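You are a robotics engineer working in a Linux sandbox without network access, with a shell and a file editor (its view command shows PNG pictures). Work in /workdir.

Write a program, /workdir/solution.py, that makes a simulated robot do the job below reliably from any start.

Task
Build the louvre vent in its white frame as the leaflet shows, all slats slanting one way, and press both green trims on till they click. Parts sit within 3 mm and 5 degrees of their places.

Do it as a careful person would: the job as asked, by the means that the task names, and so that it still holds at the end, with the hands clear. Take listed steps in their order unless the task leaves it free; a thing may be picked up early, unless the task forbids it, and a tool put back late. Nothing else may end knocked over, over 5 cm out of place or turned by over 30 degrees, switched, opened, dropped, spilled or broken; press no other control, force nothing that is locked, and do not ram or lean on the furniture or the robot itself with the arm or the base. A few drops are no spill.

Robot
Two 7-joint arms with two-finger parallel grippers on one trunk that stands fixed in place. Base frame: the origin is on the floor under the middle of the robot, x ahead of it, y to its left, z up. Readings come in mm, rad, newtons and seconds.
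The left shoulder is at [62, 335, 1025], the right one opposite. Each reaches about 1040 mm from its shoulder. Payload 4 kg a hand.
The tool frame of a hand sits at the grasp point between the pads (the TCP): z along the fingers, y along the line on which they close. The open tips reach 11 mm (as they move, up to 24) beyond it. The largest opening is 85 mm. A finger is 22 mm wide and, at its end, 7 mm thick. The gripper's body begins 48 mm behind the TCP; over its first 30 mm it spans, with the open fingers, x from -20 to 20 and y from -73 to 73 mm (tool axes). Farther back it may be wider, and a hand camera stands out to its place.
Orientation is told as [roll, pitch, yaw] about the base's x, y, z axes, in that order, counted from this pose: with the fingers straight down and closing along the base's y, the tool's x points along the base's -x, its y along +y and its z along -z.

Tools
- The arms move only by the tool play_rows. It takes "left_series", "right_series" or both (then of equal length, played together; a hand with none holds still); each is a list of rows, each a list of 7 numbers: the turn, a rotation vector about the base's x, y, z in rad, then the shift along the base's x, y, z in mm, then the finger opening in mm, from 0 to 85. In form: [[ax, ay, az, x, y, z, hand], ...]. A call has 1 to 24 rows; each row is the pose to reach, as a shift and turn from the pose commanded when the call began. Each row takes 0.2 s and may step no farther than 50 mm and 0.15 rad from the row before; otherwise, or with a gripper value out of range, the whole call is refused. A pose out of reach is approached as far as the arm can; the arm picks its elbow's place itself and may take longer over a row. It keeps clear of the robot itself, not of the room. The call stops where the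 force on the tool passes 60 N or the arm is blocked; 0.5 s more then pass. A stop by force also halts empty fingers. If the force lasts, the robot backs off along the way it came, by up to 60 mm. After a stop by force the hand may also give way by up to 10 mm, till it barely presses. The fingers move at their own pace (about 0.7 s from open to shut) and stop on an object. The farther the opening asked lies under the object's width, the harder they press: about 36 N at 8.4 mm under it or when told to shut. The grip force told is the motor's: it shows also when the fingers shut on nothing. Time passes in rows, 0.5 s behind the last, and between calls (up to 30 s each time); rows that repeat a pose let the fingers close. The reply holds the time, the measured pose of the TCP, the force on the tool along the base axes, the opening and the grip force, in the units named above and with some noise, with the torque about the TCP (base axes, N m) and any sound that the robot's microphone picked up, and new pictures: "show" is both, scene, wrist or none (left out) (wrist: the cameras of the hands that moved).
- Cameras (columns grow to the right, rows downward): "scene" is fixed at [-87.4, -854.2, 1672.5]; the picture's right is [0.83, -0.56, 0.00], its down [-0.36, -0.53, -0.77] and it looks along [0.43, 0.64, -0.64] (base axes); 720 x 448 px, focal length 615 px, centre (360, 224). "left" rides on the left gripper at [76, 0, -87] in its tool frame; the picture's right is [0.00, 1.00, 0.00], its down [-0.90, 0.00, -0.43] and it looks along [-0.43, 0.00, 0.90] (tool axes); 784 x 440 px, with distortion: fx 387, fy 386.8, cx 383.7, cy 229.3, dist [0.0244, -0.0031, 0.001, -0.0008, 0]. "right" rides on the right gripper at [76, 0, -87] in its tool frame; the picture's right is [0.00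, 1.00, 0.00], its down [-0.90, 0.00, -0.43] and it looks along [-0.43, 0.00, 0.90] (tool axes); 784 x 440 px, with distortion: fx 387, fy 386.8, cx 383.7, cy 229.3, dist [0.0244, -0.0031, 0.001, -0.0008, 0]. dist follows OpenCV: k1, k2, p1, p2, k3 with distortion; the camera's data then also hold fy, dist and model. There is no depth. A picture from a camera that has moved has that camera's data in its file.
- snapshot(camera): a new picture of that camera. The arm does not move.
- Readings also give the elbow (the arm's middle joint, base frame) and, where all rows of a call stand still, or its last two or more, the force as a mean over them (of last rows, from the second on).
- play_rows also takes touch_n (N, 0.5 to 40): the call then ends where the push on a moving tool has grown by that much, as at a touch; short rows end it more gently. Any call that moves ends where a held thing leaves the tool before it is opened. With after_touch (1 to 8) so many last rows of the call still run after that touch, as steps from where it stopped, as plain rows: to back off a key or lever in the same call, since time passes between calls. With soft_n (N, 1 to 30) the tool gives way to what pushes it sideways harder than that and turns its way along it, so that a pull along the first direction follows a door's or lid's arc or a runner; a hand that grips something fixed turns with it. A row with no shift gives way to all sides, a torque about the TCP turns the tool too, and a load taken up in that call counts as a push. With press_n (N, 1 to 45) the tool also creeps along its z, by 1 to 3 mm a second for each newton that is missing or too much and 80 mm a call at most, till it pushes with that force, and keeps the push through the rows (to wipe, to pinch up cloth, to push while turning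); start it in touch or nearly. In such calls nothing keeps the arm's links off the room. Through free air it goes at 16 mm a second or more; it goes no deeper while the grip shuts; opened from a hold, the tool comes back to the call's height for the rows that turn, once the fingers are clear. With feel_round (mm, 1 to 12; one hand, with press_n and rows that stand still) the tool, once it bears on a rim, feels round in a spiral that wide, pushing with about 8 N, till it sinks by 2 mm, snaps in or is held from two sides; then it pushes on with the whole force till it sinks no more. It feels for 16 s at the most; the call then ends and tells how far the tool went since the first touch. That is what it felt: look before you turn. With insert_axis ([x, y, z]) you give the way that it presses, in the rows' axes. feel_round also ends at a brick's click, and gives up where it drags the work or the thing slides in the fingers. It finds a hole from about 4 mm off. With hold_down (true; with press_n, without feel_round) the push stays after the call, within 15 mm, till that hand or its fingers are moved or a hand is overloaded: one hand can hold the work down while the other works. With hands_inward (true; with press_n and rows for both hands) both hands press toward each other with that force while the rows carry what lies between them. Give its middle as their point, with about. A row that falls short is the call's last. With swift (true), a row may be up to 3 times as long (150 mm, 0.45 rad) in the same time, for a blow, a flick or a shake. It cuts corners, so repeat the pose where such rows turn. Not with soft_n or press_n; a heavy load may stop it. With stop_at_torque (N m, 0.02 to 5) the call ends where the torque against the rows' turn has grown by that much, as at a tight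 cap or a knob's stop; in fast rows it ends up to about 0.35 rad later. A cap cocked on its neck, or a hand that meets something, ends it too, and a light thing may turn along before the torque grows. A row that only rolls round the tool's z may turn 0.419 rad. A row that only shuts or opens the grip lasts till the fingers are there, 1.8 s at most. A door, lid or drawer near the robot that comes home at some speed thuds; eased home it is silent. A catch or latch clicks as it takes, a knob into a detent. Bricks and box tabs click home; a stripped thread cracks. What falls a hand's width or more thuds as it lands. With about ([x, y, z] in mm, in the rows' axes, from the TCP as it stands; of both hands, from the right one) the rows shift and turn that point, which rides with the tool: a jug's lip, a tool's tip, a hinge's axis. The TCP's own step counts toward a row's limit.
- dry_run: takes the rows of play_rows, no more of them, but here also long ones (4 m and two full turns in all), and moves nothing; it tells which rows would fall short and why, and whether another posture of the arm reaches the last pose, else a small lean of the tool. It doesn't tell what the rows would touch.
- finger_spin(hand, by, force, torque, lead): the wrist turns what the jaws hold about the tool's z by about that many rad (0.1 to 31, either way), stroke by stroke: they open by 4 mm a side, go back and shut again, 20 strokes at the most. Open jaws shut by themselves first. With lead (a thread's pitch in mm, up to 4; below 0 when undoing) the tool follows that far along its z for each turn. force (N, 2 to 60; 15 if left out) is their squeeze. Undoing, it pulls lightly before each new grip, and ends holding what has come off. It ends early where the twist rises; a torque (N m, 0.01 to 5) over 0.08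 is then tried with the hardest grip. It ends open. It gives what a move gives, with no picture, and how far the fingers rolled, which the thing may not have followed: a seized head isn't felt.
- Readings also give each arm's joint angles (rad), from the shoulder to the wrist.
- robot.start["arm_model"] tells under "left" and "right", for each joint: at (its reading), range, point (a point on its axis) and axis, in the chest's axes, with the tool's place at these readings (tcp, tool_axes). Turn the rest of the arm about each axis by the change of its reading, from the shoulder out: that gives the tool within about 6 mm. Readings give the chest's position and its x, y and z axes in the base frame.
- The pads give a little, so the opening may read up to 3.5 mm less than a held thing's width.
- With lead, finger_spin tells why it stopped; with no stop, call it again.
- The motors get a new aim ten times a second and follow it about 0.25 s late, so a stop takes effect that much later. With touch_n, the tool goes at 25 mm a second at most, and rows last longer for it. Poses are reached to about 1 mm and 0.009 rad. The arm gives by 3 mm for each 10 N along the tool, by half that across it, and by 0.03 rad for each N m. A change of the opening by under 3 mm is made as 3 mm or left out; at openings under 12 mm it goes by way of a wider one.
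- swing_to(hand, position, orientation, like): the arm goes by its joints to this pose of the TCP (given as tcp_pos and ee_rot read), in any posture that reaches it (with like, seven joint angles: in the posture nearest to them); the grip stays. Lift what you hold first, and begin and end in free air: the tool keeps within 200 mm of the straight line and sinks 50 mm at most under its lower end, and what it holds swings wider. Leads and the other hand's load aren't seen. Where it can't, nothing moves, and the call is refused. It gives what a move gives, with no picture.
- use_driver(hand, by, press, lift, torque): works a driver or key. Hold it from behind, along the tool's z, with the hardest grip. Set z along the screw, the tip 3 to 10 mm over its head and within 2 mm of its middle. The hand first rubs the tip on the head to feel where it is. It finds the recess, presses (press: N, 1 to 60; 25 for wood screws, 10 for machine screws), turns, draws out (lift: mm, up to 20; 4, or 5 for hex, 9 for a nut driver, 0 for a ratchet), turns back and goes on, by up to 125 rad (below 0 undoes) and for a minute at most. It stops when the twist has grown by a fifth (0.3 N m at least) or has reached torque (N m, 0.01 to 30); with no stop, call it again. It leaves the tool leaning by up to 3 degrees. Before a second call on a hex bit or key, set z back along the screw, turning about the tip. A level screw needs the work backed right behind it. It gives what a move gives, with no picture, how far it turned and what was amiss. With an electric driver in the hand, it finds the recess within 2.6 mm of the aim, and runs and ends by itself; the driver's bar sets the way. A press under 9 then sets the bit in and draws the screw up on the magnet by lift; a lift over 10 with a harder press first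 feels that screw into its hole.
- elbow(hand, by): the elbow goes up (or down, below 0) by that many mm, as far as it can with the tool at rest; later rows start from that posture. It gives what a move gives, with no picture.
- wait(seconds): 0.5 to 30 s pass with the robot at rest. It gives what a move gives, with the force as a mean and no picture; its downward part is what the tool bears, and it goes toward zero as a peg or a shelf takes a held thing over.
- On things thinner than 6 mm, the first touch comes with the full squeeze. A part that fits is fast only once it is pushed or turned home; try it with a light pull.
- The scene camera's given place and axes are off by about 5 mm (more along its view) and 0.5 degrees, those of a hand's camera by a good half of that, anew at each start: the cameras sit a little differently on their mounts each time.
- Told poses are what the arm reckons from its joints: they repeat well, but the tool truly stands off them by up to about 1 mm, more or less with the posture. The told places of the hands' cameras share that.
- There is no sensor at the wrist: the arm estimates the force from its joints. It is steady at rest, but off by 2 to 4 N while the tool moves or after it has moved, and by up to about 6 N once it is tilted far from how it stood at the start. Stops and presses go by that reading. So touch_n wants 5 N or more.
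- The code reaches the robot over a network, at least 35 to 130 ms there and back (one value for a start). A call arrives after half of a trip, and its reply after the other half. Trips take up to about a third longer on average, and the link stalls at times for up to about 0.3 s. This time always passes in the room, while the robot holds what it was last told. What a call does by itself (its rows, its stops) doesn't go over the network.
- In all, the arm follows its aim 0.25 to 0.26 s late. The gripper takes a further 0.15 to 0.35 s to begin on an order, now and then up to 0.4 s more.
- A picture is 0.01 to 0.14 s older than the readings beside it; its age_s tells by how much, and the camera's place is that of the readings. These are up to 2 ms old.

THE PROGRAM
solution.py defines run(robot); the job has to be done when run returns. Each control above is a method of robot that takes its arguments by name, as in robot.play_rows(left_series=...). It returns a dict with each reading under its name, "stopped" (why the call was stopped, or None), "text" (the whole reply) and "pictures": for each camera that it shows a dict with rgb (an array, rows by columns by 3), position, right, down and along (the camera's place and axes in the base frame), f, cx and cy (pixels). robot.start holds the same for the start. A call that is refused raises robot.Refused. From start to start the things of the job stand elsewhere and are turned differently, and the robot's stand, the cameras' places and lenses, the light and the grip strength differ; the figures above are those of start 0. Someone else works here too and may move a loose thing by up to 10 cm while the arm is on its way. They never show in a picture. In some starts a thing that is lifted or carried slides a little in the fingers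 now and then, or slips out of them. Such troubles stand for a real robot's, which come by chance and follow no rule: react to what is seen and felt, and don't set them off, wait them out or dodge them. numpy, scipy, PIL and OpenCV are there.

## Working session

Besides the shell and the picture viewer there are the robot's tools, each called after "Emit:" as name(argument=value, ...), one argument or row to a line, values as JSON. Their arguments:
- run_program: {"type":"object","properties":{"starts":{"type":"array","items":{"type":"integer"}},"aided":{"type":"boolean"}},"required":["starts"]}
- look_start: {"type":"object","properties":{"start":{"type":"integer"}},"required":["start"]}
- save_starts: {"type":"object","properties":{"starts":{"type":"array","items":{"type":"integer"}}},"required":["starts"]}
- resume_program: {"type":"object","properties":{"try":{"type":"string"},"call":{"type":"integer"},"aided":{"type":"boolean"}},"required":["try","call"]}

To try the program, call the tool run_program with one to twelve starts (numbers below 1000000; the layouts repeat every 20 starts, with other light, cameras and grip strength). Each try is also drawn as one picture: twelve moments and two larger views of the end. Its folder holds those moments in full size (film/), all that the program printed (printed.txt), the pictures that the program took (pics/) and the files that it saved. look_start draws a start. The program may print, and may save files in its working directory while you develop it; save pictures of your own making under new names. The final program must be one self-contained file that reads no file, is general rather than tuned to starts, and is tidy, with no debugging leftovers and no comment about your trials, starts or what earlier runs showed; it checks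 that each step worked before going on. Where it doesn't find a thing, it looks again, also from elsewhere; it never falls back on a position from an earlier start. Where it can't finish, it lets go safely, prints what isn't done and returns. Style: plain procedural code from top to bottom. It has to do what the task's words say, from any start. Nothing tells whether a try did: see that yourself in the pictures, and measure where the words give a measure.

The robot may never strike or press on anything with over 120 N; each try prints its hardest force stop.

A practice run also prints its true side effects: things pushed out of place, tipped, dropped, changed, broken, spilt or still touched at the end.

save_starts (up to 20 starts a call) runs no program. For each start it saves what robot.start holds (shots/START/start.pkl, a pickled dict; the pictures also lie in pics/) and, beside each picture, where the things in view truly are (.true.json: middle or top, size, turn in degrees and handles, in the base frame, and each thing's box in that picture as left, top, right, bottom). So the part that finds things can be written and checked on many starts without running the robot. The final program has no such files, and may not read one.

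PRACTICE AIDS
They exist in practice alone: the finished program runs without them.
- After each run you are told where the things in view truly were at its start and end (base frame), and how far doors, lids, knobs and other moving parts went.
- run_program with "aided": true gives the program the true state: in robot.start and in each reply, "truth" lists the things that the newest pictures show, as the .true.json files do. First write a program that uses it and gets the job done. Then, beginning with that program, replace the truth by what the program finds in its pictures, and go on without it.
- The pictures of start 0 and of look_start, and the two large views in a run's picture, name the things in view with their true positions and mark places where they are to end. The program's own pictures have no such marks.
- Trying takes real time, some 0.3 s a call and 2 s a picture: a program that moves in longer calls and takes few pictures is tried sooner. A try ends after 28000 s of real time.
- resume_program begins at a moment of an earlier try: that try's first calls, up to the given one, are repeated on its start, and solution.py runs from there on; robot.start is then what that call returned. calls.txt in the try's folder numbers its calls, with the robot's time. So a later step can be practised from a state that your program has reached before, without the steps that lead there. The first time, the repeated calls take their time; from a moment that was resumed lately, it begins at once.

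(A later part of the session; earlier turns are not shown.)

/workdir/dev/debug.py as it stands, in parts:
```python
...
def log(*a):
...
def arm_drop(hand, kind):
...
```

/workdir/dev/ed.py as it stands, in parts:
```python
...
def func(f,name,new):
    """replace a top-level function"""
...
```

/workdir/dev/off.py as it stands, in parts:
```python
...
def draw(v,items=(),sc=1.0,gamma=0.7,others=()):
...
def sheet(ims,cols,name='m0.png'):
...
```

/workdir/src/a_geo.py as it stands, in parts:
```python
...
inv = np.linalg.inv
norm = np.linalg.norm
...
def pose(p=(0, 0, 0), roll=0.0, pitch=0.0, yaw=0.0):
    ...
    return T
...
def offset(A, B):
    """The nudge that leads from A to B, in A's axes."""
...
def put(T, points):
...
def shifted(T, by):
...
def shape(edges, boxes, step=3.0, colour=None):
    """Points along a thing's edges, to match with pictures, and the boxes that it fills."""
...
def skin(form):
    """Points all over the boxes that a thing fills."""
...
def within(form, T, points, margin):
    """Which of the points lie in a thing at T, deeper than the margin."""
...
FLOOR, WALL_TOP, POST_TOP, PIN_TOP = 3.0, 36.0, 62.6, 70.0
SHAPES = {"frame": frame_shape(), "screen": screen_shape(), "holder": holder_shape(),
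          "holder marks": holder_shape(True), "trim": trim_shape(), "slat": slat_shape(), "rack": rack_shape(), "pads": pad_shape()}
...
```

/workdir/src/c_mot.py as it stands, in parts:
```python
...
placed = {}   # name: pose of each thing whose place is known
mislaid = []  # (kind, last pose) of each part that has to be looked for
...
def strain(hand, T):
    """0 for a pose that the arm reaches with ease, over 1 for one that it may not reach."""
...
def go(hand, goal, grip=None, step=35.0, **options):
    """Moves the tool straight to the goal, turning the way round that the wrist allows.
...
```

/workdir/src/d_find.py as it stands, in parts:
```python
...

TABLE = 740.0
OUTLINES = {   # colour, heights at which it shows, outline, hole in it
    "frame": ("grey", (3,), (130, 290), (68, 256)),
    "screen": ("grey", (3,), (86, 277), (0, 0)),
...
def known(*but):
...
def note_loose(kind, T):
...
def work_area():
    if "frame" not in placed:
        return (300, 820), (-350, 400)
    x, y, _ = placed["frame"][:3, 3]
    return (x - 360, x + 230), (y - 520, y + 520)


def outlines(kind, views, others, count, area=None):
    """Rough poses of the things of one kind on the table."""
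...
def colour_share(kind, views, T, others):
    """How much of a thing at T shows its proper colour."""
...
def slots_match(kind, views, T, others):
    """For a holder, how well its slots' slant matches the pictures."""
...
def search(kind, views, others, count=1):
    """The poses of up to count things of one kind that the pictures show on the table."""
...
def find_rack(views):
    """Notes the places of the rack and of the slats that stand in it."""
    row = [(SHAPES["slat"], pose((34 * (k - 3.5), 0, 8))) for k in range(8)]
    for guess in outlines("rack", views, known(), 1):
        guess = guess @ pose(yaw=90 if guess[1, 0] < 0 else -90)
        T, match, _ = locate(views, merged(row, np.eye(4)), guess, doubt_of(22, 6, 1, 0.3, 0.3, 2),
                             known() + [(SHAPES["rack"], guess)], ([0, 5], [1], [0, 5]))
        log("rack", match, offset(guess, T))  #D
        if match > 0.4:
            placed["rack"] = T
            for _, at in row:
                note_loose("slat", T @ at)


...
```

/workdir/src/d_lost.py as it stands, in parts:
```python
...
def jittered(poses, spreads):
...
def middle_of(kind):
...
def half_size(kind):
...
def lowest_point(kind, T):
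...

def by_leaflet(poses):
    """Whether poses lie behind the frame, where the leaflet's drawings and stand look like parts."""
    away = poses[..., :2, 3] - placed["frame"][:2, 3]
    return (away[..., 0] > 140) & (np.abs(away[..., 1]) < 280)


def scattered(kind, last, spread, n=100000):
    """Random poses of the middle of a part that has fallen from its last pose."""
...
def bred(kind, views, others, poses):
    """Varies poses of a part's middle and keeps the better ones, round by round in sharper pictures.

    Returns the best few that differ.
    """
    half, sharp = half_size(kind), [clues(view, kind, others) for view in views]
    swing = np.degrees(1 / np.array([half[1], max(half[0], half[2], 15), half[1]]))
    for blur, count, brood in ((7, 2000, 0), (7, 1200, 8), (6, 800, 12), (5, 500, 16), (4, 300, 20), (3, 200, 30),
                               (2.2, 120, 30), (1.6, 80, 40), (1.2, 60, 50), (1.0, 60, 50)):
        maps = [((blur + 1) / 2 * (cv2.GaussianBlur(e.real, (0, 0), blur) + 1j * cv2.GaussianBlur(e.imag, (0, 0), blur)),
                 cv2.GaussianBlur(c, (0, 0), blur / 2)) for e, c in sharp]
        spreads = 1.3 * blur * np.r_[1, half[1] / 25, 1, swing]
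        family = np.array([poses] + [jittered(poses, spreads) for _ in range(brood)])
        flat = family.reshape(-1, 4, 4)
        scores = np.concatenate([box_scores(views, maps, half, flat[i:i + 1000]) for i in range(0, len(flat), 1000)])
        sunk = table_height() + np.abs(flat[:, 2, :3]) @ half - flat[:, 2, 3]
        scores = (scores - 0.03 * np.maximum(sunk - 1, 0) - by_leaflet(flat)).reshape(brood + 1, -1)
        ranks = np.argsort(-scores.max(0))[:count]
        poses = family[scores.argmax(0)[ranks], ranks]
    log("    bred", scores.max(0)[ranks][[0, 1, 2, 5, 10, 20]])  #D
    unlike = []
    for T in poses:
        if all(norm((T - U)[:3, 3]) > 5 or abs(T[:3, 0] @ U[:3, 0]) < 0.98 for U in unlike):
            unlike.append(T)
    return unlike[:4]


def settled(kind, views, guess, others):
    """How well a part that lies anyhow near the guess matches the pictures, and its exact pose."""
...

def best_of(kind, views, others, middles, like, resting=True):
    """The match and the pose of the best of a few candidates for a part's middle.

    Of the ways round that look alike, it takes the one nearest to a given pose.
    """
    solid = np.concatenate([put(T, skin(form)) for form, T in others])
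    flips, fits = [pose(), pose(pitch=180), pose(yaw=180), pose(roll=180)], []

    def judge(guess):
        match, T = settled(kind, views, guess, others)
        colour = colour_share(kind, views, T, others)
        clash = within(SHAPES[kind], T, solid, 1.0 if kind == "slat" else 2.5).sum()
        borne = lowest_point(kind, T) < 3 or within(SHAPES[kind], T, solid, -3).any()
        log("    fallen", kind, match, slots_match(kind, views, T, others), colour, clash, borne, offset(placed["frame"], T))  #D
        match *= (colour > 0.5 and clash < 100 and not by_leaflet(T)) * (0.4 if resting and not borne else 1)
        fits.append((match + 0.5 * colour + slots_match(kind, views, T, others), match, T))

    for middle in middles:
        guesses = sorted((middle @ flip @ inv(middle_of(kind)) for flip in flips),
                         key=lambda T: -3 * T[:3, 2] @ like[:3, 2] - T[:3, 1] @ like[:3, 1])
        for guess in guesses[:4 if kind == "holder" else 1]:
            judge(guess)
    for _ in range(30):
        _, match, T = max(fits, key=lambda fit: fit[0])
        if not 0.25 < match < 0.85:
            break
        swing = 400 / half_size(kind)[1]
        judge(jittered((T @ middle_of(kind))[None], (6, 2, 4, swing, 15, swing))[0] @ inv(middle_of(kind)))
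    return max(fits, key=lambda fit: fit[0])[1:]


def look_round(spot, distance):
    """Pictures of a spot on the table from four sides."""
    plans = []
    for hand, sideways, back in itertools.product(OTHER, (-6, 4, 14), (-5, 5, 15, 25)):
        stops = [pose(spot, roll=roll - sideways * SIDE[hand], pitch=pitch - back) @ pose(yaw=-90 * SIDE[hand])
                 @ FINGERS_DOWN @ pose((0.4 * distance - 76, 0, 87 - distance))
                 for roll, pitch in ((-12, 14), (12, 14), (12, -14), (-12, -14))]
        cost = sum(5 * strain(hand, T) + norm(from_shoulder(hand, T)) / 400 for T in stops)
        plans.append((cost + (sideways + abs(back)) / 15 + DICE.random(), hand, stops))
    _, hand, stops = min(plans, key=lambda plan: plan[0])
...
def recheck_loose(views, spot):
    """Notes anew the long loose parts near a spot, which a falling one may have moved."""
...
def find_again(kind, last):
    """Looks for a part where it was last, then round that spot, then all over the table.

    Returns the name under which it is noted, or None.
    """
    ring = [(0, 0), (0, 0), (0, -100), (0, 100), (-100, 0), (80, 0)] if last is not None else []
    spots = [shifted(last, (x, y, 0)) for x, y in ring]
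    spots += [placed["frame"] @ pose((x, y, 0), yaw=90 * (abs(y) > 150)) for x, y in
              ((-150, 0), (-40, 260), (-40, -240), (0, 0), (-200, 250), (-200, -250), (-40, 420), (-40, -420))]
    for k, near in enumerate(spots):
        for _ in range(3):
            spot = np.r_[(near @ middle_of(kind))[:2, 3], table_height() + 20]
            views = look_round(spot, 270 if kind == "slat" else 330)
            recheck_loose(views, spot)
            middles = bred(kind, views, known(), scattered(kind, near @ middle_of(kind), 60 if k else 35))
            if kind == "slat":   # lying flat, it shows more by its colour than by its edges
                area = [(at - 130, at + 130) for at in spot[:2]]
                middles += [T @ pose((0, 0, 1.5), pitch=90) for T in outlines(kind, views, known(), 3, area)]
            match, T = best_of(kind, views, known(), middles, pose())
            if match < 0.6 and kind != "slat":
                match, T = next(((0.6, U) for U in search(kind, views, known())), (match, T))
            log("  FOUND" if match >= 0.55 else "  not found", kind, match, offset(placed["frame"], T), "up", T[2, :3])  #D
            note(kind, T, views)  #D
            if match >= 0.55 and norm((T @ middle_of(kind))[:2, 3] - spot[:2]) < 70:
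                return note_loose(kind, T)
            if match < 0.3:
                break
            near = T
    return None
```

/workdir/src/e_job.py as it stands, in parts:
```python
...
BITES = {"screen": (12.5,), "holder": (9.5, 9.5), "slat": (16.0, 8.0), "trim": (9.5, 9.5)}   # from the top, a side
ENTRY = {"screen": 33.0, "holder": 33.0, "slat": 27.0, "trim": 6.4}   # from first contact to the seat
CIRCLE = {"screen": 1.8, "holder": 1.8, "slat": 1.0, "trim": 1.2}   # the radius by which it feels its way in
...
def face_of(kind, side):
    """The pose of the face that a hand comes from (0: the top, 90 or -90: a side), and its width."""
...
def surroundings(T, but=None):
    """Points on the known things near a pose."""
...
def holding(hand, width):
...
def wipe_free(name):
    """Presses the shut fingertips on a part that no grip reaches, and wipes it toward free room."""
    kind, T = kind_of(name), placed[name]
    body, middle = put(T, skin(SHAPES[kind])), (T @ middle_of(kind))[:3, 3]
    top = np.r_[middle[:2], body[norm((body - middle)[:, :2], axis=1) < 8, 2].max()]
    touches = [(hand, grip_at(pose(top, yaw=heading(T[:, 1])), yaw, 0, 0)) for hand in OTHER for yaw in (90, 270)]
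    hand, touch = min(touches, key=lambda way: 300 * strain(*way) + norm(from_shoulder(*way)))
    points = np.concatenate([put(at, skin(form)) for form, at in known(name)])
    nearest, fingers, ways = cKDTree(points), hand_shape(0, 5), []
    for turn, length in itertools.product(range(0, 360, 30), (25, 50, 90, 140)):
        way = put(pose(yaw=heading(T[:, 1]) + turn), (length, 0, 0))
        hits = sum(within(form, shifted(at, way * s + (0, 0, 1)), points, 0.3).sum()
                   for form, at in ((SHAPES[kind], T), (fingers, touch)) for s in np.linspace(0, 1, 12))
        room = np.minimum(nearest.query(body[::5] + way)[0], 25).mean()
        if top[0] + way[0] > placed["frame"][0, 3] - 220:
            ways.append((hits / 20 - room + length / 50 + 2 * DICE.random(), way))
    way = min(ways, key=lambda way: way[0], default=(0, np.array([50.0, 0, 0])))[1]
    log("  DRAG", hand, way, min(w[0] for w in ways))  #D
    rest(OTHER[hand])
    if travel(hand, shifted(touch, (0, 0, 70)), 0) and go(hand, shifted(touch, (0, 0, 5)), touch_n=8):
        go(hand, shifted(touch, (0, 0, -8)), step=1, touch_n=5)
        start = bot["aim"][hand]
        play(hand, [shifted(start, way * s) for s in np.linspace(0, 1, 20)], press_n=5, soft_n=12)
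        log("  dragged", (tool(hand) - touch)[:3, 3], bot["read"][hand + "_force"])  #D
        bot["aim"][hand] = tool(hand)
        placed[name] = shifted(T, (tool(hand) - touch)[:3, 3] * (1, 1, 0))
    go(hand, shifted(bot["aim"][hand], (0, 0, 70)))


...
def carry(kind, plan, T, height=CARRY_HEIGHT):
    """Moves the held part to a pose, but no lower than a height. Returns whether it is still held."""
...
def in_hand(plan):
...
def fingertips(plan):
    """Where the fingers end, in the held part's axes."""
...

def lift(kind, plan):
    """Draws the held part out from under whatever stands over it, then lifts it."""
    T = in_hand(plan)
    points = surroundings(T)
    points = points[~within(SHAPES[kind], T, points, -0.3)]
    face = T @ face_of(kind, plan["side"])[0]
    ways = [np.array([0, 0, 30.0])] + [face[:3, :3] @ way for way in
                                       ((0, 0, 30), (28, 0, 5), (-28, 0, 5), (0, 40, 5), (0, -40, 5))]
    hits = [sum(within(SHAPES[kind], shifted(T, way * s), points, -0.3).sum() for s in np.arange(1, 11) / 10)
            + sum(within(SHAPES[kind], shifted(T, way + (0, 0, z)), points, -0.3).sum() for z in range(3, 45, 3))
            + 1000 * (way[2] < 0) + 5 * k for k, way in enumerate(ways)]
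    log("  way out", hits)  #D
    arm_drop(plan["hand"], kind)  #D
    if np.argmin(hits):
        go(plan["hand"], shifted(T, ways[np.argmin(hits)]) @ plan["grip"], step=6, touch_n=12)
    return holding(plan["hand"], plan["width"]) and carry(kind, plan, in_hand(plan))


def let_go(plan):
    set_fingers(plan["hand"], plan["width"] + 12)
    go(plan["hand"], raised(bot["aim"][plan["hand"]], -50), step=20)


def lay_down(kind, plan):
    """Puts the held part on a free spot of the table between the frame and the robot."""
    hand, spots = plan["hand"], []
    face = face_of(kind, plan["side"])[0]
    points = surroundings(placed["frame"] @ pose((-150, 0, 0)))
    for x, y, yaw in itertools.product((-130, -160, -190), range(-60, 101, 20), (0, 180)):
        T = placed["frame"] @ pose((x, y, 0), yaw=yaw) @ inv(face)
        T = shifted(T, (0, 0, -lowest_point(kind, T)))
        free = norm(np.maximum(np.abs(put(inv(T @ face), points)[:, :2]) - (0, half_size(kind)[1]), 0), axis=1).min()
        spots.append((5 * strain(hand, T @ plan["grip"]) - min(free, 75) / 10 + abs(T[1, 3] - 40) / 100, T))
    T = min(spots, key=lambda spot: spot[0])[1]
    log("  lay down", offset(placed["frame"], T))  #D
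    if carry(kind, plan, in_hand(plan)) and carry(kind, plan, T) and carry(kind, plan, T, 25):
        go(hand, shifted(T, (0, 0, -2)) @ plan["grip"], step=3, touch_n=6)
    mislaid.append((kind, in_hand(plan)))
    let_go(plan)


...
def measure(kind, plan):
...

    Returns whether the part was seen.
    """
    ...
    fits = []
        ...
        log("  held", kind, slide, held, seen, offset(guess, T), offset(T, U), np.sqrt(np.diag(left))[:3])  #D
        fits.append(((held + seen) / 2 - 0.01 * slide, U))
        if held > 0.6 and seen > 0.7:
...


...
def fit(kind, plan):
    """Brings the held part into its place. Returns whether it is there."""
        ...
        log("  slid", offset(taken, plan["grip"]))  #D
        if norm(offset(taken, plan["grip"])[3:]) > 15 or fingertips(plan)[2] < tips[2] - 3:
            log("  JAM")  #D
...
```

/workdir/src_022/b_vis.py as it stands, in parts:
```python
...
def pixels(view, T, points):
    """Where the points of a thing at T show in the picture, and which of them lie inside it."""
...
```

View /workdir/m0.png

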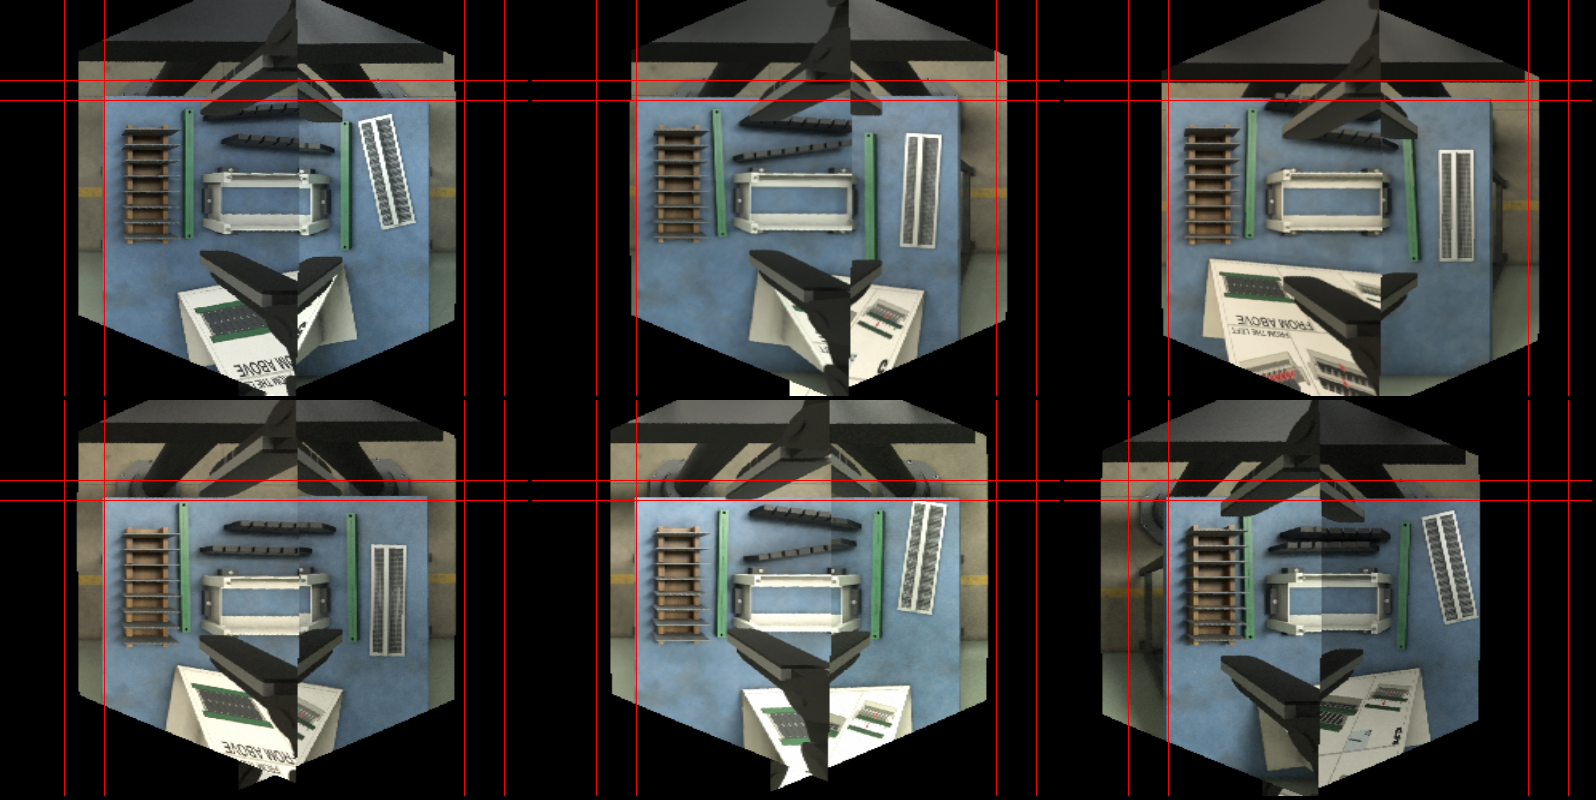

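```bash
cd /workdir && python3 - <<'E'
from dev.ed import *
func(l,'by_leaflet','''
def off_limits(poses):
    """Whether poses lie beyond the table's edges, or behind the frame where the leaflet's drawings are."""
    x, y = np.moveaxis(poses[..., :2, 3] - placed["frame"][:2, 3], -1, 0)
    return (x < -TABLE_NEAR) | (np.abs(y) > TABLE_SIDE) | ((x > 140) & (np.abs(y) < 280))
''')
sub(l,'by_leaflet(flat)','off_limits(flat)')
sub(d,'''TABLE = 740.0
''','''TABLE = 740.0
TABLE_NEAR, TABLE_SIDE = 258.0, 405.0   # from the frame, whose jig is fixed to the table, to the table's edges
''')
sub(d,'return (x - 360, x + 230), (y - 520, y + 520)','return (x - TABLE_NEAR - 30, x + 290), (y - TABLE_SIDE - 30, y + TABLE_SIDE + 30)')
func(l,'best_of','''
def best_of(kind, views, others, middles, like, resting=True):
    """The match and the pose of the best of a few candidates for a part's middle.

    Of the ways round that look alike, it takes the one nearest to a given pose.
    """
    solid = np.concatenate([put(T, skin(form)) for form, T in others])
    flips, fits = [pose(), pose(pitch=180), pose(yaw=180), pose(roll=180)], []

    def judge(guess):
        match, T = settled(kind, views, guess, others)
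        colour, middle = colour_share(kind, views, T, others), T @ middle_of(kind)
        clash = within(SHAPES[kind], T, solid, 1.0 if kind == "slat" else 2.5).sum() > 100
        clash |= any(within(form, U, [middle[:3, 3]], -0.5)[0] for form, U in others if form is SHAPES[kind])
        borne = not resting or lowest_point(kind, T) < 3 or within(SHAPES[kind], T, solid, -3).any()
        log("    fallen", kind, match, slots_match(kind, views, T, others), colour, clash, borne, offset(placed["frame"], T))  #D
        match *= (colour > 0.5 and not clash and not off_limits(middle)) * (1 if borne else 0.4)
        fits.append((match + 0.5 * colour + slots_match(kind, views, T, others), match, T))

    for middle in middles:
        guesses = sorted((middle @ flip @ inv(middle_of(kind)) for flip in flips),
                         key=lambda T: -3 * T[:3, 2] @ like[:3, 2] - T[:3, 1] @ like[:3, 1])
        for guess in guesses[:4 if kind == "holder" else 1]:
            judge(guess)
    for _ in range(30):
        _, match, T = max(fits, key=lambda fit: fit[0])
        if not 0.25 < match < 0.85:
            break
        swing = 400 / half_size(kind)[1]
        judge(jittered((T @ middle_of(kind))[None], (6, 2, 6, swing, 15, swing))[0] @ inv(middle_of(kind)))
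    return max(fits, key=lambda fit: fit[0])[1:]


def candidates(kind, views, near, spread):
    """Likely poses of the middle of a part that was last near a pose."""
    middle = near @ middle_of(kind)
    middles = [shifted(middle, (0, 0, -lowest_point(kind, near)))]
    middles += bred(kind, views, known(), scattered(kind, middle, spread))
    if kind != "slat":
        return middles + [T @ middle_of(kind) for T in search(kind, views, known())]
    area = [(at - 130, at + 130) for at in middle[:2, 3]]   # lying flat, a slat shows more by colour than by edges
    middles += [T @ pose((0, 0, 1.5), pitch=90) for T in outlines(kind, views, known(), 3, area)]
    slots = [placed["rack"] @ T @ middle_of(kind) for T in RACK_SLOTS if "rack" in placed]
    return middles + [T for T in slots if norm((T - middle)[:2, 3]) < 40]
''')
sub(l,'''            middles = bred(kind, views, known(), scattered(kind, near @ middle_of(kind), 60 if k else 35))
            if kind == "slat":   # lying flat, it shows more by its colour than by its edges
                area = [(at - 130, at + 130) for at in spot[:2]]
                middles += [T @ pose((0, 0, 1.5), pitch=90) for T in outlines(kind, views, known(), 3, area)]
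            match, T = best_of(kind, views, known(), middles, pose())
            if match < 0.6 and kind != "slat":
                match, T = next(((0.6, U) for U in search(kind, views, known())), (match, T))
''','''            match, T = best_of(kind, views, known(), candidates(kind, views, near, 60 if k else 35), pose())
''')
sub(l,'(-40, 420), (-40, -420))]','(-40, 350), (-40, -350))]')
sub(d,'''    row = [(SHAPES["slat"], pose((34 * (k - 3.5), 0, 8))) for k in range(8)]
''','''    row = [(SHAPES["slat"], T) for T in RACK_SLOTS]
''')
sub(d,'''            for _, at in row:
                note_loose("slat", T @ at)''','''            for slot in RACK_SLOTS:
                note_loose("slat", T @ slot)''')
sub(a,'''SHAPES = {"frame"''','''RACK_SLOTS = [pose((34 * (k - 3.5), 0, 8)) for k in range(8)]
SHAPES = {"frame"''')
# measure
sub(e,'''        fits.append(((held + seen) / 2 - 0.01 * slide, U))''','''        fits.append((min((held + seen) / 2, 1.5 * held, 1.5 * seen) - 0.01 * slide, U))''')
sub(e,'''fingertips(plan)[2] < tips[2] - 3:''','''tips[2] - fingertips(plan)[2] > SPARE_BITE[kind]:''')
sub(e,'''ENTRY = {''','''SPARE_BITE = {"screen": 3.5, "holder": 3.5, "slat": 9.0, "trim": 3.5}   # deeper, the fingers hinder the fit
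ENTRY = {''')
func(e,'lift','''
def lift(kind, plan):
    """Draws the held part out from under other things or away from the table's edge, then lifts it."""
    T = in_hand(plan)
    points = surroundings(T)
    points = points[~within(SHAPES[kind], T, points, -0.3)]

    def hits(start, way, margin=-0.3):
        return sum(within(SHAPES[kind], shifted(start, np.multiply(way, s)), points, margin).sum()
                   for s in np.arange(1, 16) / 15)

    face = T @ face_of(kind, plan["side"])[0]
    ways = [np.array([0, 0, 30.0])] + [face[:3, :3] @ way for way in
                                       ((0, 0, 30), (28, 0, 5), (-28, 0, 5), (0, 40, 5), (0, -40, 5))]
    costs = [hits(T, way) + hits(shifted(T, way), (0, 0, 45)) + 1000 * (way[2] < 0) + 5 * k for k, way in enumerate(ways)]
    low, inward = shifted(T, (0, 0, 10)), np.array([placed["frame"][0, 3] - 125 - T[0, 3], 0, 0])
    log("  way out", costs)  #D
    if np.argmin(costs):
        go(plan["hand"], shifted(T, ways[np.argmin(costs)]) @ plan["grip"], step=6, touch_n=12)
    elif inward[0] > 20 and not hits(low, inward, -6):
        log("  INWARD", inward[0])  #D
        if go(plan["hand"], low @ plan["grip"]):
            go(plan["hand"], shifted(low, inward) @ plan["grip"], step=15)
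    arm_drop(plan["hand"], kind)  #D
    return holding(plan["hand"], plan["width"]) and carry(kind, plan, in_hand(plan))
''')
func(e,'lay_down','''
def lay_down(kind, plan, origin):
    """Puts the held part on a free spot of the table: before the frame, or where it came from."""
    hand, face, spots = plan["hand"], face_of(kind, plan["side"]), []
    places = [placed["frame"] @ pose((x, y, 0), yaw=yaw) @ inv(face[0])
              for x, y, yaw in itertools.product((-130, -160, -190), range(-60, 101, 20), (0, 180))]
    if (origin @ face[0])[2, 2] > 0.99:
        places.append(origin)
    points = np.concatenate([put(at, skin(form)) for form, at in known()])
    half = (43 if kind == "screen" else face[1] / 2), half_size(kind)[1]
    for T in places:
        T = shifted(T, (0, 0, -lowest_point(kind, T)))
        free = norm(np.maximum(np.abs(put(inv(T @ face[0]), points)[:, :2]) - half, 0), axis=1).min()
        x, y, _ = (T - placed["frame"])[:3, 3]
        spots.append((5 * strain(hand, T @ plan["grip"]) + 100 / (free + 3) + abs(y) / 300 - x / 100, T))
    T = min(spots, key=lambda spot: spot[0])[1]
    log("  lay down", offset(placed["frame"], T))  #D
    if carry(kind, plan, in_hand(plan)) and carry(kind, plan, T):
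        go(hand, shifted(T, (0, 0, -2)) @ plan["grip"], step=5, touch_n=6)
    mislaid.append((kind, in_hand(plan)))
    let_go(plan)
''')
sub(e,'lay_down(kind, plan)\n    else','lay_down(kind, plan, last)\n    else')
sub(e,'placed["frame"][0, 3] - 220:','placed["frame"][0, 3] - TABLE_NEAR + 70:')
E
sed -i 's/|DRAG/|DRAG\\|INWARD/' dev/ev
cat > dev/t_find.py <<'E'
from dev.off import *
import dev.off as O
O.log=lambda *a: log(*a) if 'MOVED' in a[0] else None
def test(run,n,x,y,z,yaw):
    f=L('runs/%s/f%03d.pkl'%(run,n)); vs=[]; kind=f['kind']
    for i,P in f['views']:
        v=V(run,i); v['pose']=P; vs.append(v)
    placed.clear(); placed.update(vs[0]['placed']); t=time.time()
    near=placed['frame']@pose((x,y,z),yaw=yaw)
    recheck_loose(vs,near[:3,3])
    m,T=best_of(kind,vs,known(),candidates(kind,vs,near,35),pose())
    print(run,n,'%.2f'%m,offset(placed['frame'],T),T[2,:3],'%.1f'%(time.time()-t))
def first(run,call): return [int(p[-7:-4]) for p in sorted(glob.glob('runs/%s/f*.pkl'%run)) if V(run,int(p[-7:-4]))['call']>call][0]
if __name__=='__main__':
    test('024_start27',first('024_start27',95),-158,-302,88,0)
    test('024_start27',first('024_start27',128),-160,20,1,180)
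    test('024_start26',first('024_start26',73),-220,-21,87,-6)
    test('024_start26',first('024_start26',84),-31,-8,0,0)
    test('024_start21',first('024_start21',15),22,311,0,-80)
E
python3 -m dev.t_find
```

```text
024_start27 35 0.72 [-152.19 -297.39    2.79    0.58   -9.91   -0.66] [0.17 0.01 0.99] 20.6
024_start27 44 0.00 [-301.8    93.91    2.03   -0.13   91.31   -0.13] [-1.   -0.   -0.02] 11.9
024_start26 26 0.00 [-30.45  -9.93  41.59  -0.15 179.9    0.11] [-0.  0. -1.] 39.1
024_start26 30 0.00 [-33.2   -3.89  12.39 132.69   3.99 118.72] [ 0.99  0.05 -0.11] 39.7
024_start21 8 0.23 [-35.82 304.25   5.54   4.97   5.84 -81.5 ] [-0.12 -0.    0.99] 21.0
```

```bash
cd /workdir && for s in 21 22 25 29 31; do echo "== $s"; grep -B7 -A7 "MISS" runs/024_start$s/log.txt | grep -v "anchor\|refine\|way out\|reply" | sed 's/  */ /g' | cut -c1-140 | grep "held\|before\|after\|seated\|MISS\|slid"; done
```

```text
== 21
[155 355] held slat 0.70 0.75 0.83 [-0.03 -0.93 1.11 0.2 0.08 0.01] [ 0.33 -0.16 0.04 0.05 0.01 -0.01] [0.58 0.21 0.11]
[155 355] slid [-1.3 0.38 1.15 0.09 0.25 0. ]
[156 357] before [ 0.06 0.47 30.4 0.21 -0.13 0.09] [-1.5, -0.5, -0.7]
[157 359] after [ 0.35 -1.01 6.68 0.41 -0.24 0.1 ] [-0.5, -0.7, 0.4]
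[157 359] MISS slat
[160 362] held slat 0.70 0.77 0.26 [-0.07 -0.23 -0.25 0.17 0.04 -0.04] [-0.04 0.13 -0.17 0.16 -0. -0. ] [0.74 0.36 0.19]
[160 362] held slat 2.50 0.70 0.74 [-0.06 3. 0.83 5.79 0.06 -0.02] [ 0.39 0.07 0.02 0.12 0.01 -0.02] [0.6 0.22 0.12]
[160 362] slid [-3.2 0.39 2.06 0.07 6.16 -0.04]
[161 365] before [-0.78 0.12 30.34 -0.09 -0.16 0.03] [-2.0, -0.3, 0.4]
[163 372] after [ 0.76 -0.73 0.61 -0.35 -0.26 0.07] [-1.4, -3.7, 2.7]
== 22
[103 219] held slat 0.70 0.62 0.69 [-0.02 0.85 0.09 -0.09 -0.02 0.04] [-0.01 0.04 0.01 -0.02 -0.01 0. ] [0.26 0.18 0.12]
[103 219] held slat 2.50 0.64 0.68 [-0.02 0.9 0.14 -0.24 -0.02 0.04] [-0. -0.02 0.01 -0.01 -0.01 0. ] [0.26 0.18 0.12]
[103 219] held slat 7 0.64 0.67 [-0.02 0.9 0.14 -0.25 -0.02 0.04] [-0. -0.02 0.01 -0. -0.01 0. ] [0.26 0.18 0.12]
[103 219] slid [ 0.76 0.06 -0.53 -0.06 -0.29 -0.06]
[104 222] before [-0.14 -0.15 30.39 -0.24 -0.1 0.02] [0.6, 1.7, 1.8]
[105 224] after [ 1.13 -0.71 5.39 -0.19 -0.1 -0.01] [-2.8, 2.4, 0.9]
[105 224] MISS slat
[108 228] held slat 0.70 0.66 0.18 [ 0.01 0. -0.25 0.09 -0. 0.05] [ 0.01 -0.02 -0.06 0.05 -0. -0. ] [0.27 0.22 0.3 ]
[108 228] held slat 2.50 0.66 0.63 [ 0. -0.07 -4.53 0.01 -0.02 0.03] [ 0.03 -0.01 -0.02 0. -0. 0. ] [0.26 0.21 0.12]
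[108 228] held slat 7 0.66 0.63 [ 0. -0.07 -4.56 0.02 -0.02 0.04] [ 0.03 -0.01 -0. 0. -0. 0. ] [0.26 0.21 0.12]
[108 228] slid [ 1.07 -0.18 -5.55 -0.03 -0.43 -0.01]
[109 230] before [-0.57 -0.52 30.68 -0.37 -0.07 0.07] [-1.8, 1.1, 0.2]
== 25
[50 123] held holder 0.70 0.73 0.87 [-0.05 -0.25 0.42 0.1 0.03 -0.09] [-0.01 0.11 0.06 0.07 0.03 -0.01] [0.15 0.47 0.28]
[50 123] slid [ 0.2 0.46 -0.08 -0.02 -0.02 -0.23]
[51 126] before [ 0.19 0.06 37.1 0.1 -0.21 -0.02] [0.7, 0.4, -1.6]
[53 134] after [ 0.65 0.06 4.6 0.1 -0.27 -0.03] [0.1, -1.1, 0.5]
[53 134] MISS holder
[56 138] held holder 0.70 0.72 0.84 [-0.23 0.06 -3.67 0.38 -0.05 -0.12] [-0.28 -0.07 -0.69 -0.23 0.03 0.1 ] [0.15 0.56 0.34]
[56 138] slid [ 0.31 0.67 -4.55 0.03 -0.12 -0.18]
[57 141] before [ 0.36 0.56 36.03 0.19 -0.25 0.03] [-0.2, -0.4, 0.0]
[59 149] after [ 0.79 0.21 0.13 -0.04 -0.2 0.03] [-0.9, -1.3, 4.0]
== 29
[281 557] held slat 0.70 0.67 0.68 [-0.01 -1.32 1.56 0.22 -0.13 0.15] [ 0.03 -0.22 0.05 0.04 0.01 0. ] [0.26 0.22 0.1 ]
[281 557] held slat 2.50 0.66 0.70 [ 0. -1.71 1.61 0.28 -0.12 0.13] [ 0.03 -0.02 0. 0. 0. -0. ] [0.26 0.2 0.1 ]
[281 557] held slat 7 0.66 0.70 [ 0. -1.72 1.62 0.28 -0.12 0.13] [ 0.03 -0.02 -0. 0. 0. -0. ] [0.26 0.2 0.1 ]
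[281 557] slid [-0.81 -0.7 0.74 -0.16 0.33 0.19]
[282 560] before [-0.03 -0.13 30.84 -0.22 0.14 0.08] [0.5, -2.7, -1.9]
[283 562] after [ 0.17 -0.54 6.41 -0.22 0.14 0.08] [0.4, -0.8, -0.6]
[283 562] MISS slat
[286 565] held slat 0.70 0.61 0.35 [ 0.01 -0.54 1.77 0.07 -0.03 0.13] [-0.01 -0.2 0.11 0.02 0.01 0.01] [0.27 0.22 0.16]
[286 565] held slat 2.50 0.63 0.67 [-0.04 -1.14 -4.86 -0.26 -0.11 0.16] [-0.02 -0.01 -0.02 -0. -0. -0. ] [0.27 0.2 0.14]
[286 565] held slat 7 0.63 0.66 [-0.03 -1.15 -4.89 -0.27 -0.11 0.16] [-0.02 -0.01 -0. 0. -0. -0. ] [0.27 0.2 0.14]
[286 565] slid [-0.39 -0.83 -4.87 -0.15 0.15 0.21]
[287 567] before [-1.11 0.27 30.25 -0. -0.13 -0.23] [-0.1, -2.3, -0.6]
== 31
[96 237] held holder 0.70 0.38 0.61 [-0.19 -0.43 0.38 0.1 -0.22 -0.3 ] [-0.42 -0.08 0.19 0.13 -0.07 -0. ] [0.22 0.49 0.34]
[96 237] held holder 2.50 0.34 0.55 [-0.04 -7.55 3.73 -0.71 -0.01 -0.05] [-0.27 0.08 -0.06 0. -0.08 0.07] [0.21 0.59 0.35]
[96 237] held holder 7 0.40 0.61 [-0.19 -0.35 0.49 0.19 -0.21 -0.31] [-0.43 -0.06 0.12 0.1 -0.07 -0. ] [0.21 0.51 0.34]
[96 237] slid [ 0.7 -0.77 0.49 0.37 -0.22 -0.36]
[97 242] before [ 0.23 -0.09 36.43 0.07 -0.37 -0.2 ] [0.3, -0.6, -0.8]
[99 249] after [ 1.31 -0.35 32.82 0.01 0.15 -0.2 ] [-0.5, -0.4, 0.8]
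[99 249] MISS holder
[102 252] held holder 0.70 0.71 0.76 [-0.04 0.12 -0.2 0.01 0.09 -0. ] [-0.51 0.07 -0.07 0.05 0.27 0.06] [0.25 0.64 0.39]
[102 252] slid [ 0.58 0.18 0.22 -0.36 -0.29 0.06]
[103 256] before [ 0.75 0.28 36.35 0.31 -0.33 0.23] [-0.7, -0.2, -1.0]
[105 263] after [ 1.27 -0.66 -0.15 0.08 -0.44 0.23] [-1.4, 1.3, 2.5]
```

```bash
cd /workdir && python3 - <<'E' | sed 's/  */ /g' | cut -c1-150
from dev.t_find import *
k=[0]
def lg(*a):
    if 'fallen' in a[0] or 'bred' in a[0] or 'refine' in a[0]:
        k[0]+=1
        if k[0]<14: log(*a)
O.log=lg
test('024_start27',44,-160,20,1,180); k[0]=0
test('024_start27',35,-158,-302,88,0); k[0]=0
test('024_start21',8,22,311,0,-80)
E
grep -A14 "^\[28 \|^\[20 " runs/024_start21/log.txt | grep -v anchor | head -20 | sed 's/  */ /g' | cut -c1-150
```

```text
 bred [0.59 0.59 0.58 0.57 0.53 0.52]
 fallen slat 0.79 0.00 0.24 False True [-160.43 19.91 0.03 -0.29 0.17 -0.12]
 fallen slat 0.79 0.00 0.24 False True [-160.43 19.91 0.02 -0.3 0.18 -0.12]
 fallen slat 0.51 0.00 0.13 False True [-153.36 25.13 4.31 4.08 -7.35 -1.85]
 fallen slat 0.54 0.00 0.16 False True [-151.19 26.48 3.03 4.01 -11.18 -2.14]
 fallen slat 0.48 0.00 0.03 False True [-152.5 27.97 8.21 5.84 -6.5 -2.55]
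 fallen slat 0.46 0.00 0.95 False True [-302.58 -41.5 1.62 -0.08 95.48 -0.24]
 fallen slat 0.47 0.00 0.95 False True [-301.8 93.91 2.03 -0.13 91.31 -0.13]
024_start27 44 0.00 [-301.8 93.91 2.03 -0.13 91.31 -0.13] [-1. -0. -0.02] 11.5
 bred [0.65 0.65 0.65 0.64 0.64 0.64]
 fallen slat 0.59 0.00 0.93 False True [-158.69 -297.52 0.15 2.68 -0.62 -0.04]
 fallen slat 0.72 0.00 0.94 False True [-159.42 -297.11 2.13 0.23 0.03 -0.74]
 fallen slat 0.71 0.00 0.93 False True [-152.2 -297.9 2.74 0.45 -9.92 -0.66]
 fallen slat 0.48 0.00 0.75 False True [-150.39 -303.33 5.93 -3.44 -10.83 1.26]
 fallen slat 0.43 0.00 0.95 False True [-303.46 -233.26 -0.24 0.23 94.86 -0.22]
 fallen slat 0.13 0.00 0.88 False True [-214.59 -449.42 1.92 -68.41 69.81 68.63]
 fallen slat 0.08 0.00 0.93 False True [-305.63 -309.79 1.26 0.1 90.23 -0.03]
 fallen slat 0.53 0.00 0.94 False True [-158.96 -300.44 3.64 -2.34 0.18 0.47]
 fallen slat 0.74 0.00 0.00 True True [-125.77 -301.42 6.26 0.07 -0.41 -0.22]
 fallen slat 0.37 0.00 0.30 False True [-150.11 -285.55 9.23 1.91 -5.18 -0.47]
 fallen slat 0.32 0.00 0.82 False True [-156.66 -291.63 5.93 5.33 -11.72 -4.24]
 fallen slat 0.37 0.00 0.93 False True [-172.05 -300.39 10.47 -4.53 23.97 0.4 ]
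024_start27 35 0.72 [-159.42 -297.11 2.13 0.23 0.03 -0.74] [-0. 0. 1.] 21.0
 refine trim 0.94 0.99 0.00 [-61.97 199.95 0.29 -0.08 0.08 86.75] [0.25 0.31 0.22]
 bred [1.17 1.17 1.17 1.16 1.16 1.15]
 refine screen 0.81 0.51 0.00 [-36.4 305.81 1.25 -0.1 -0.27 -81.42] [0.14 0.16 0.16]
 fallen screen 0.70 0.00 0.41 False False [ 10.63 312.68 1.02 -0.41 -0.43 -81.49]
 fallen screen 0.90 0.00 0.51 False False [-36.42 305.8 1.25 -0.17 -0.37 -81.41]
 fallen screen 0.90 0.00 0.51 False False [-36.43 305.8 1.24 -0.16 -0.38 -81.4 ]
 fallen screen 0.90 0.00 0.51 False False [-36.42 305.77 1.21 -0.19 -0.39 -81.41]
 fallen screen 0.90 0.00 0.51 False False [-36.39 305.82 1.26 -0.18 -0.35 -81.42]
 fallen screen 0.42 0.00 0.99 False False [-36.13 306.29 10.79 -8.25 -9.78 -81.09]
024_start21 8 0.17 [-36.13 306.29 10.79 -8.25 -9.78 -81.09] [0.2 0. 0.98] 18.7
[28 78] refine trim 0.94 0.99 0.00 [-61.9 199.97 0.31 -0.08 0.08 86.74] [0.25 0.31 0.22]
[28 78] bred [1.17 1.17 1.17 1.17 1.16 1.14]
[28 78] fallen screen 0.90 0.00 0.51 0 False [-36.44 305.8 1.24 -0.16 -0.39 -81.4 ]
[28 78] fallen screen 0.90 0.00 0.51 0 False [-36.45 305.79 1.23 -0.15 -0.4 -81.39]
[28 78] fallen screen 0.90 0.00 0.51 0 False [-36.44 305.8 1.24 -0.15 -0.39 -81.39]
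[28 78] fallen screen 0.32 0.00 0.29 0 True [-36.29 305.29 -0.46 -5.48 -5.41 -79.97]
[28 78] fallen screen 0.44 0.00 0.76 0 True [-30.66 301.53 -0.18 5.51 10.27 -81.16]
[28 78] fallen screen 0.46 0.00 0.70 0 True [-27.87 302.79 -1.63 7.45 14.81 -81.39]
[28 78] fallen screen 0.45 0.00 0.70 0 True [-34.08 300.8 1.39 8.04 11.97 -78.16]
[28 78] fallen screen 0.37 0.00 0.37 0 True [-33.38 307.69 -0.41 4.46 8.94 -77.95]
[28 78] fallen screen 0.44 0.00 0.78 0 True [-30.92 301.12 -0.17 5.09 9.54 -81.2 ]
[28 78] fallen screen 0.41 0.00 0.55 0 True [-28.32 299. 5.3 -4.16 8.04 -82.44]
[28 78] fallen screen 0.56 0.00 0.70 0 True [-36.16 297.54 -0.66 20.73 26.12 -77.52]
[28 78] fallen screen 0.53 0.00 0.60 0 True [-33.07 292.6 -0.01 4.8 6.87 -79.58]
[28 78] fallen screen 0.56 0.00 0.72 0 True [-35.57 301.57 -2.15 21.77 26.59 -79.15]
[28 78] fallen screen 0.54 0.00 0.72 0 True [-35.75 301.43 -1.93 21.61 25.94 -78.29]
[28 78] fallen screen 0.46 0.00 0.54 0 True [-28.06 307.82 0.09 14.38 22.37 -79.5 ]
[28 78] fallen screen 0.56 0.00 0.64 0 True [-35.53 301.1 5.87 27.18 35.09 -81.27]
[28 78] fallen screen 0.75 0.00 0.78 0 True [-36.29 304.75 0.96 21.73 25.48 -79.52]
[28 78] fallen screen 0.48 0.00 0.49 0 True [-48.61 292.46 -4.9 41.12 48.46 -70.71]
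```

```bash
cd /workdir && python3 - <<'E' | sed 's/  */ /g' | cut -c1-150
from dev.crop import *
run='024_start27'; f=L('runs/%s/f035.pkl'%run); ims=[]
for i,P in f['views']:
    v=V(run,i); print(offset(v['pose'],P), offset(v['placed']['frame'],P)[:3]); v['pose']=P; pl=v['placed']
    T=pl['frame']@pose((-159,-297,8))
    im=draw(v,[(SHAPES['slat'],T)]+[(SHAPES['slat'],pl[k]) for k in pl if k.startswith('slat')],2.5,others=[(SHAPES['rack'],pl['rack'])])
    q=pixels(v,T@middle_of('slat'),np.zeros((1,3)))[0][0]*2.5
    x,y=int(np.clip(q[0]-260,0,im.shape[1]-400)),int(np.clip(q[1]-350,0,im.shape[0]-700))
    ims.append(im[y:y+700,x:x+400])
sheet(ims,4); print(offset(pl['frame'],pl['rack']))
E
```

```text
[ 1.93 0.17 0.72 -0.05 -0.05 0.15] [ -66.63 -322.04 292.66]
[ 0. 0. 0. -0. -0. -0.] [ -74.39 -437.13 262.03]
[ 3.36 1.22 0.7 0.02 -0.17 0.18] [-201.27 -436.14 271.99]
[ 2.56 1.41 0.18 0.02 -0.07 0.21] [-205.92 -320.98 304.85]
[ -40.03 -302.01 -0.02 -0.12 -0.14 -0.08]
```

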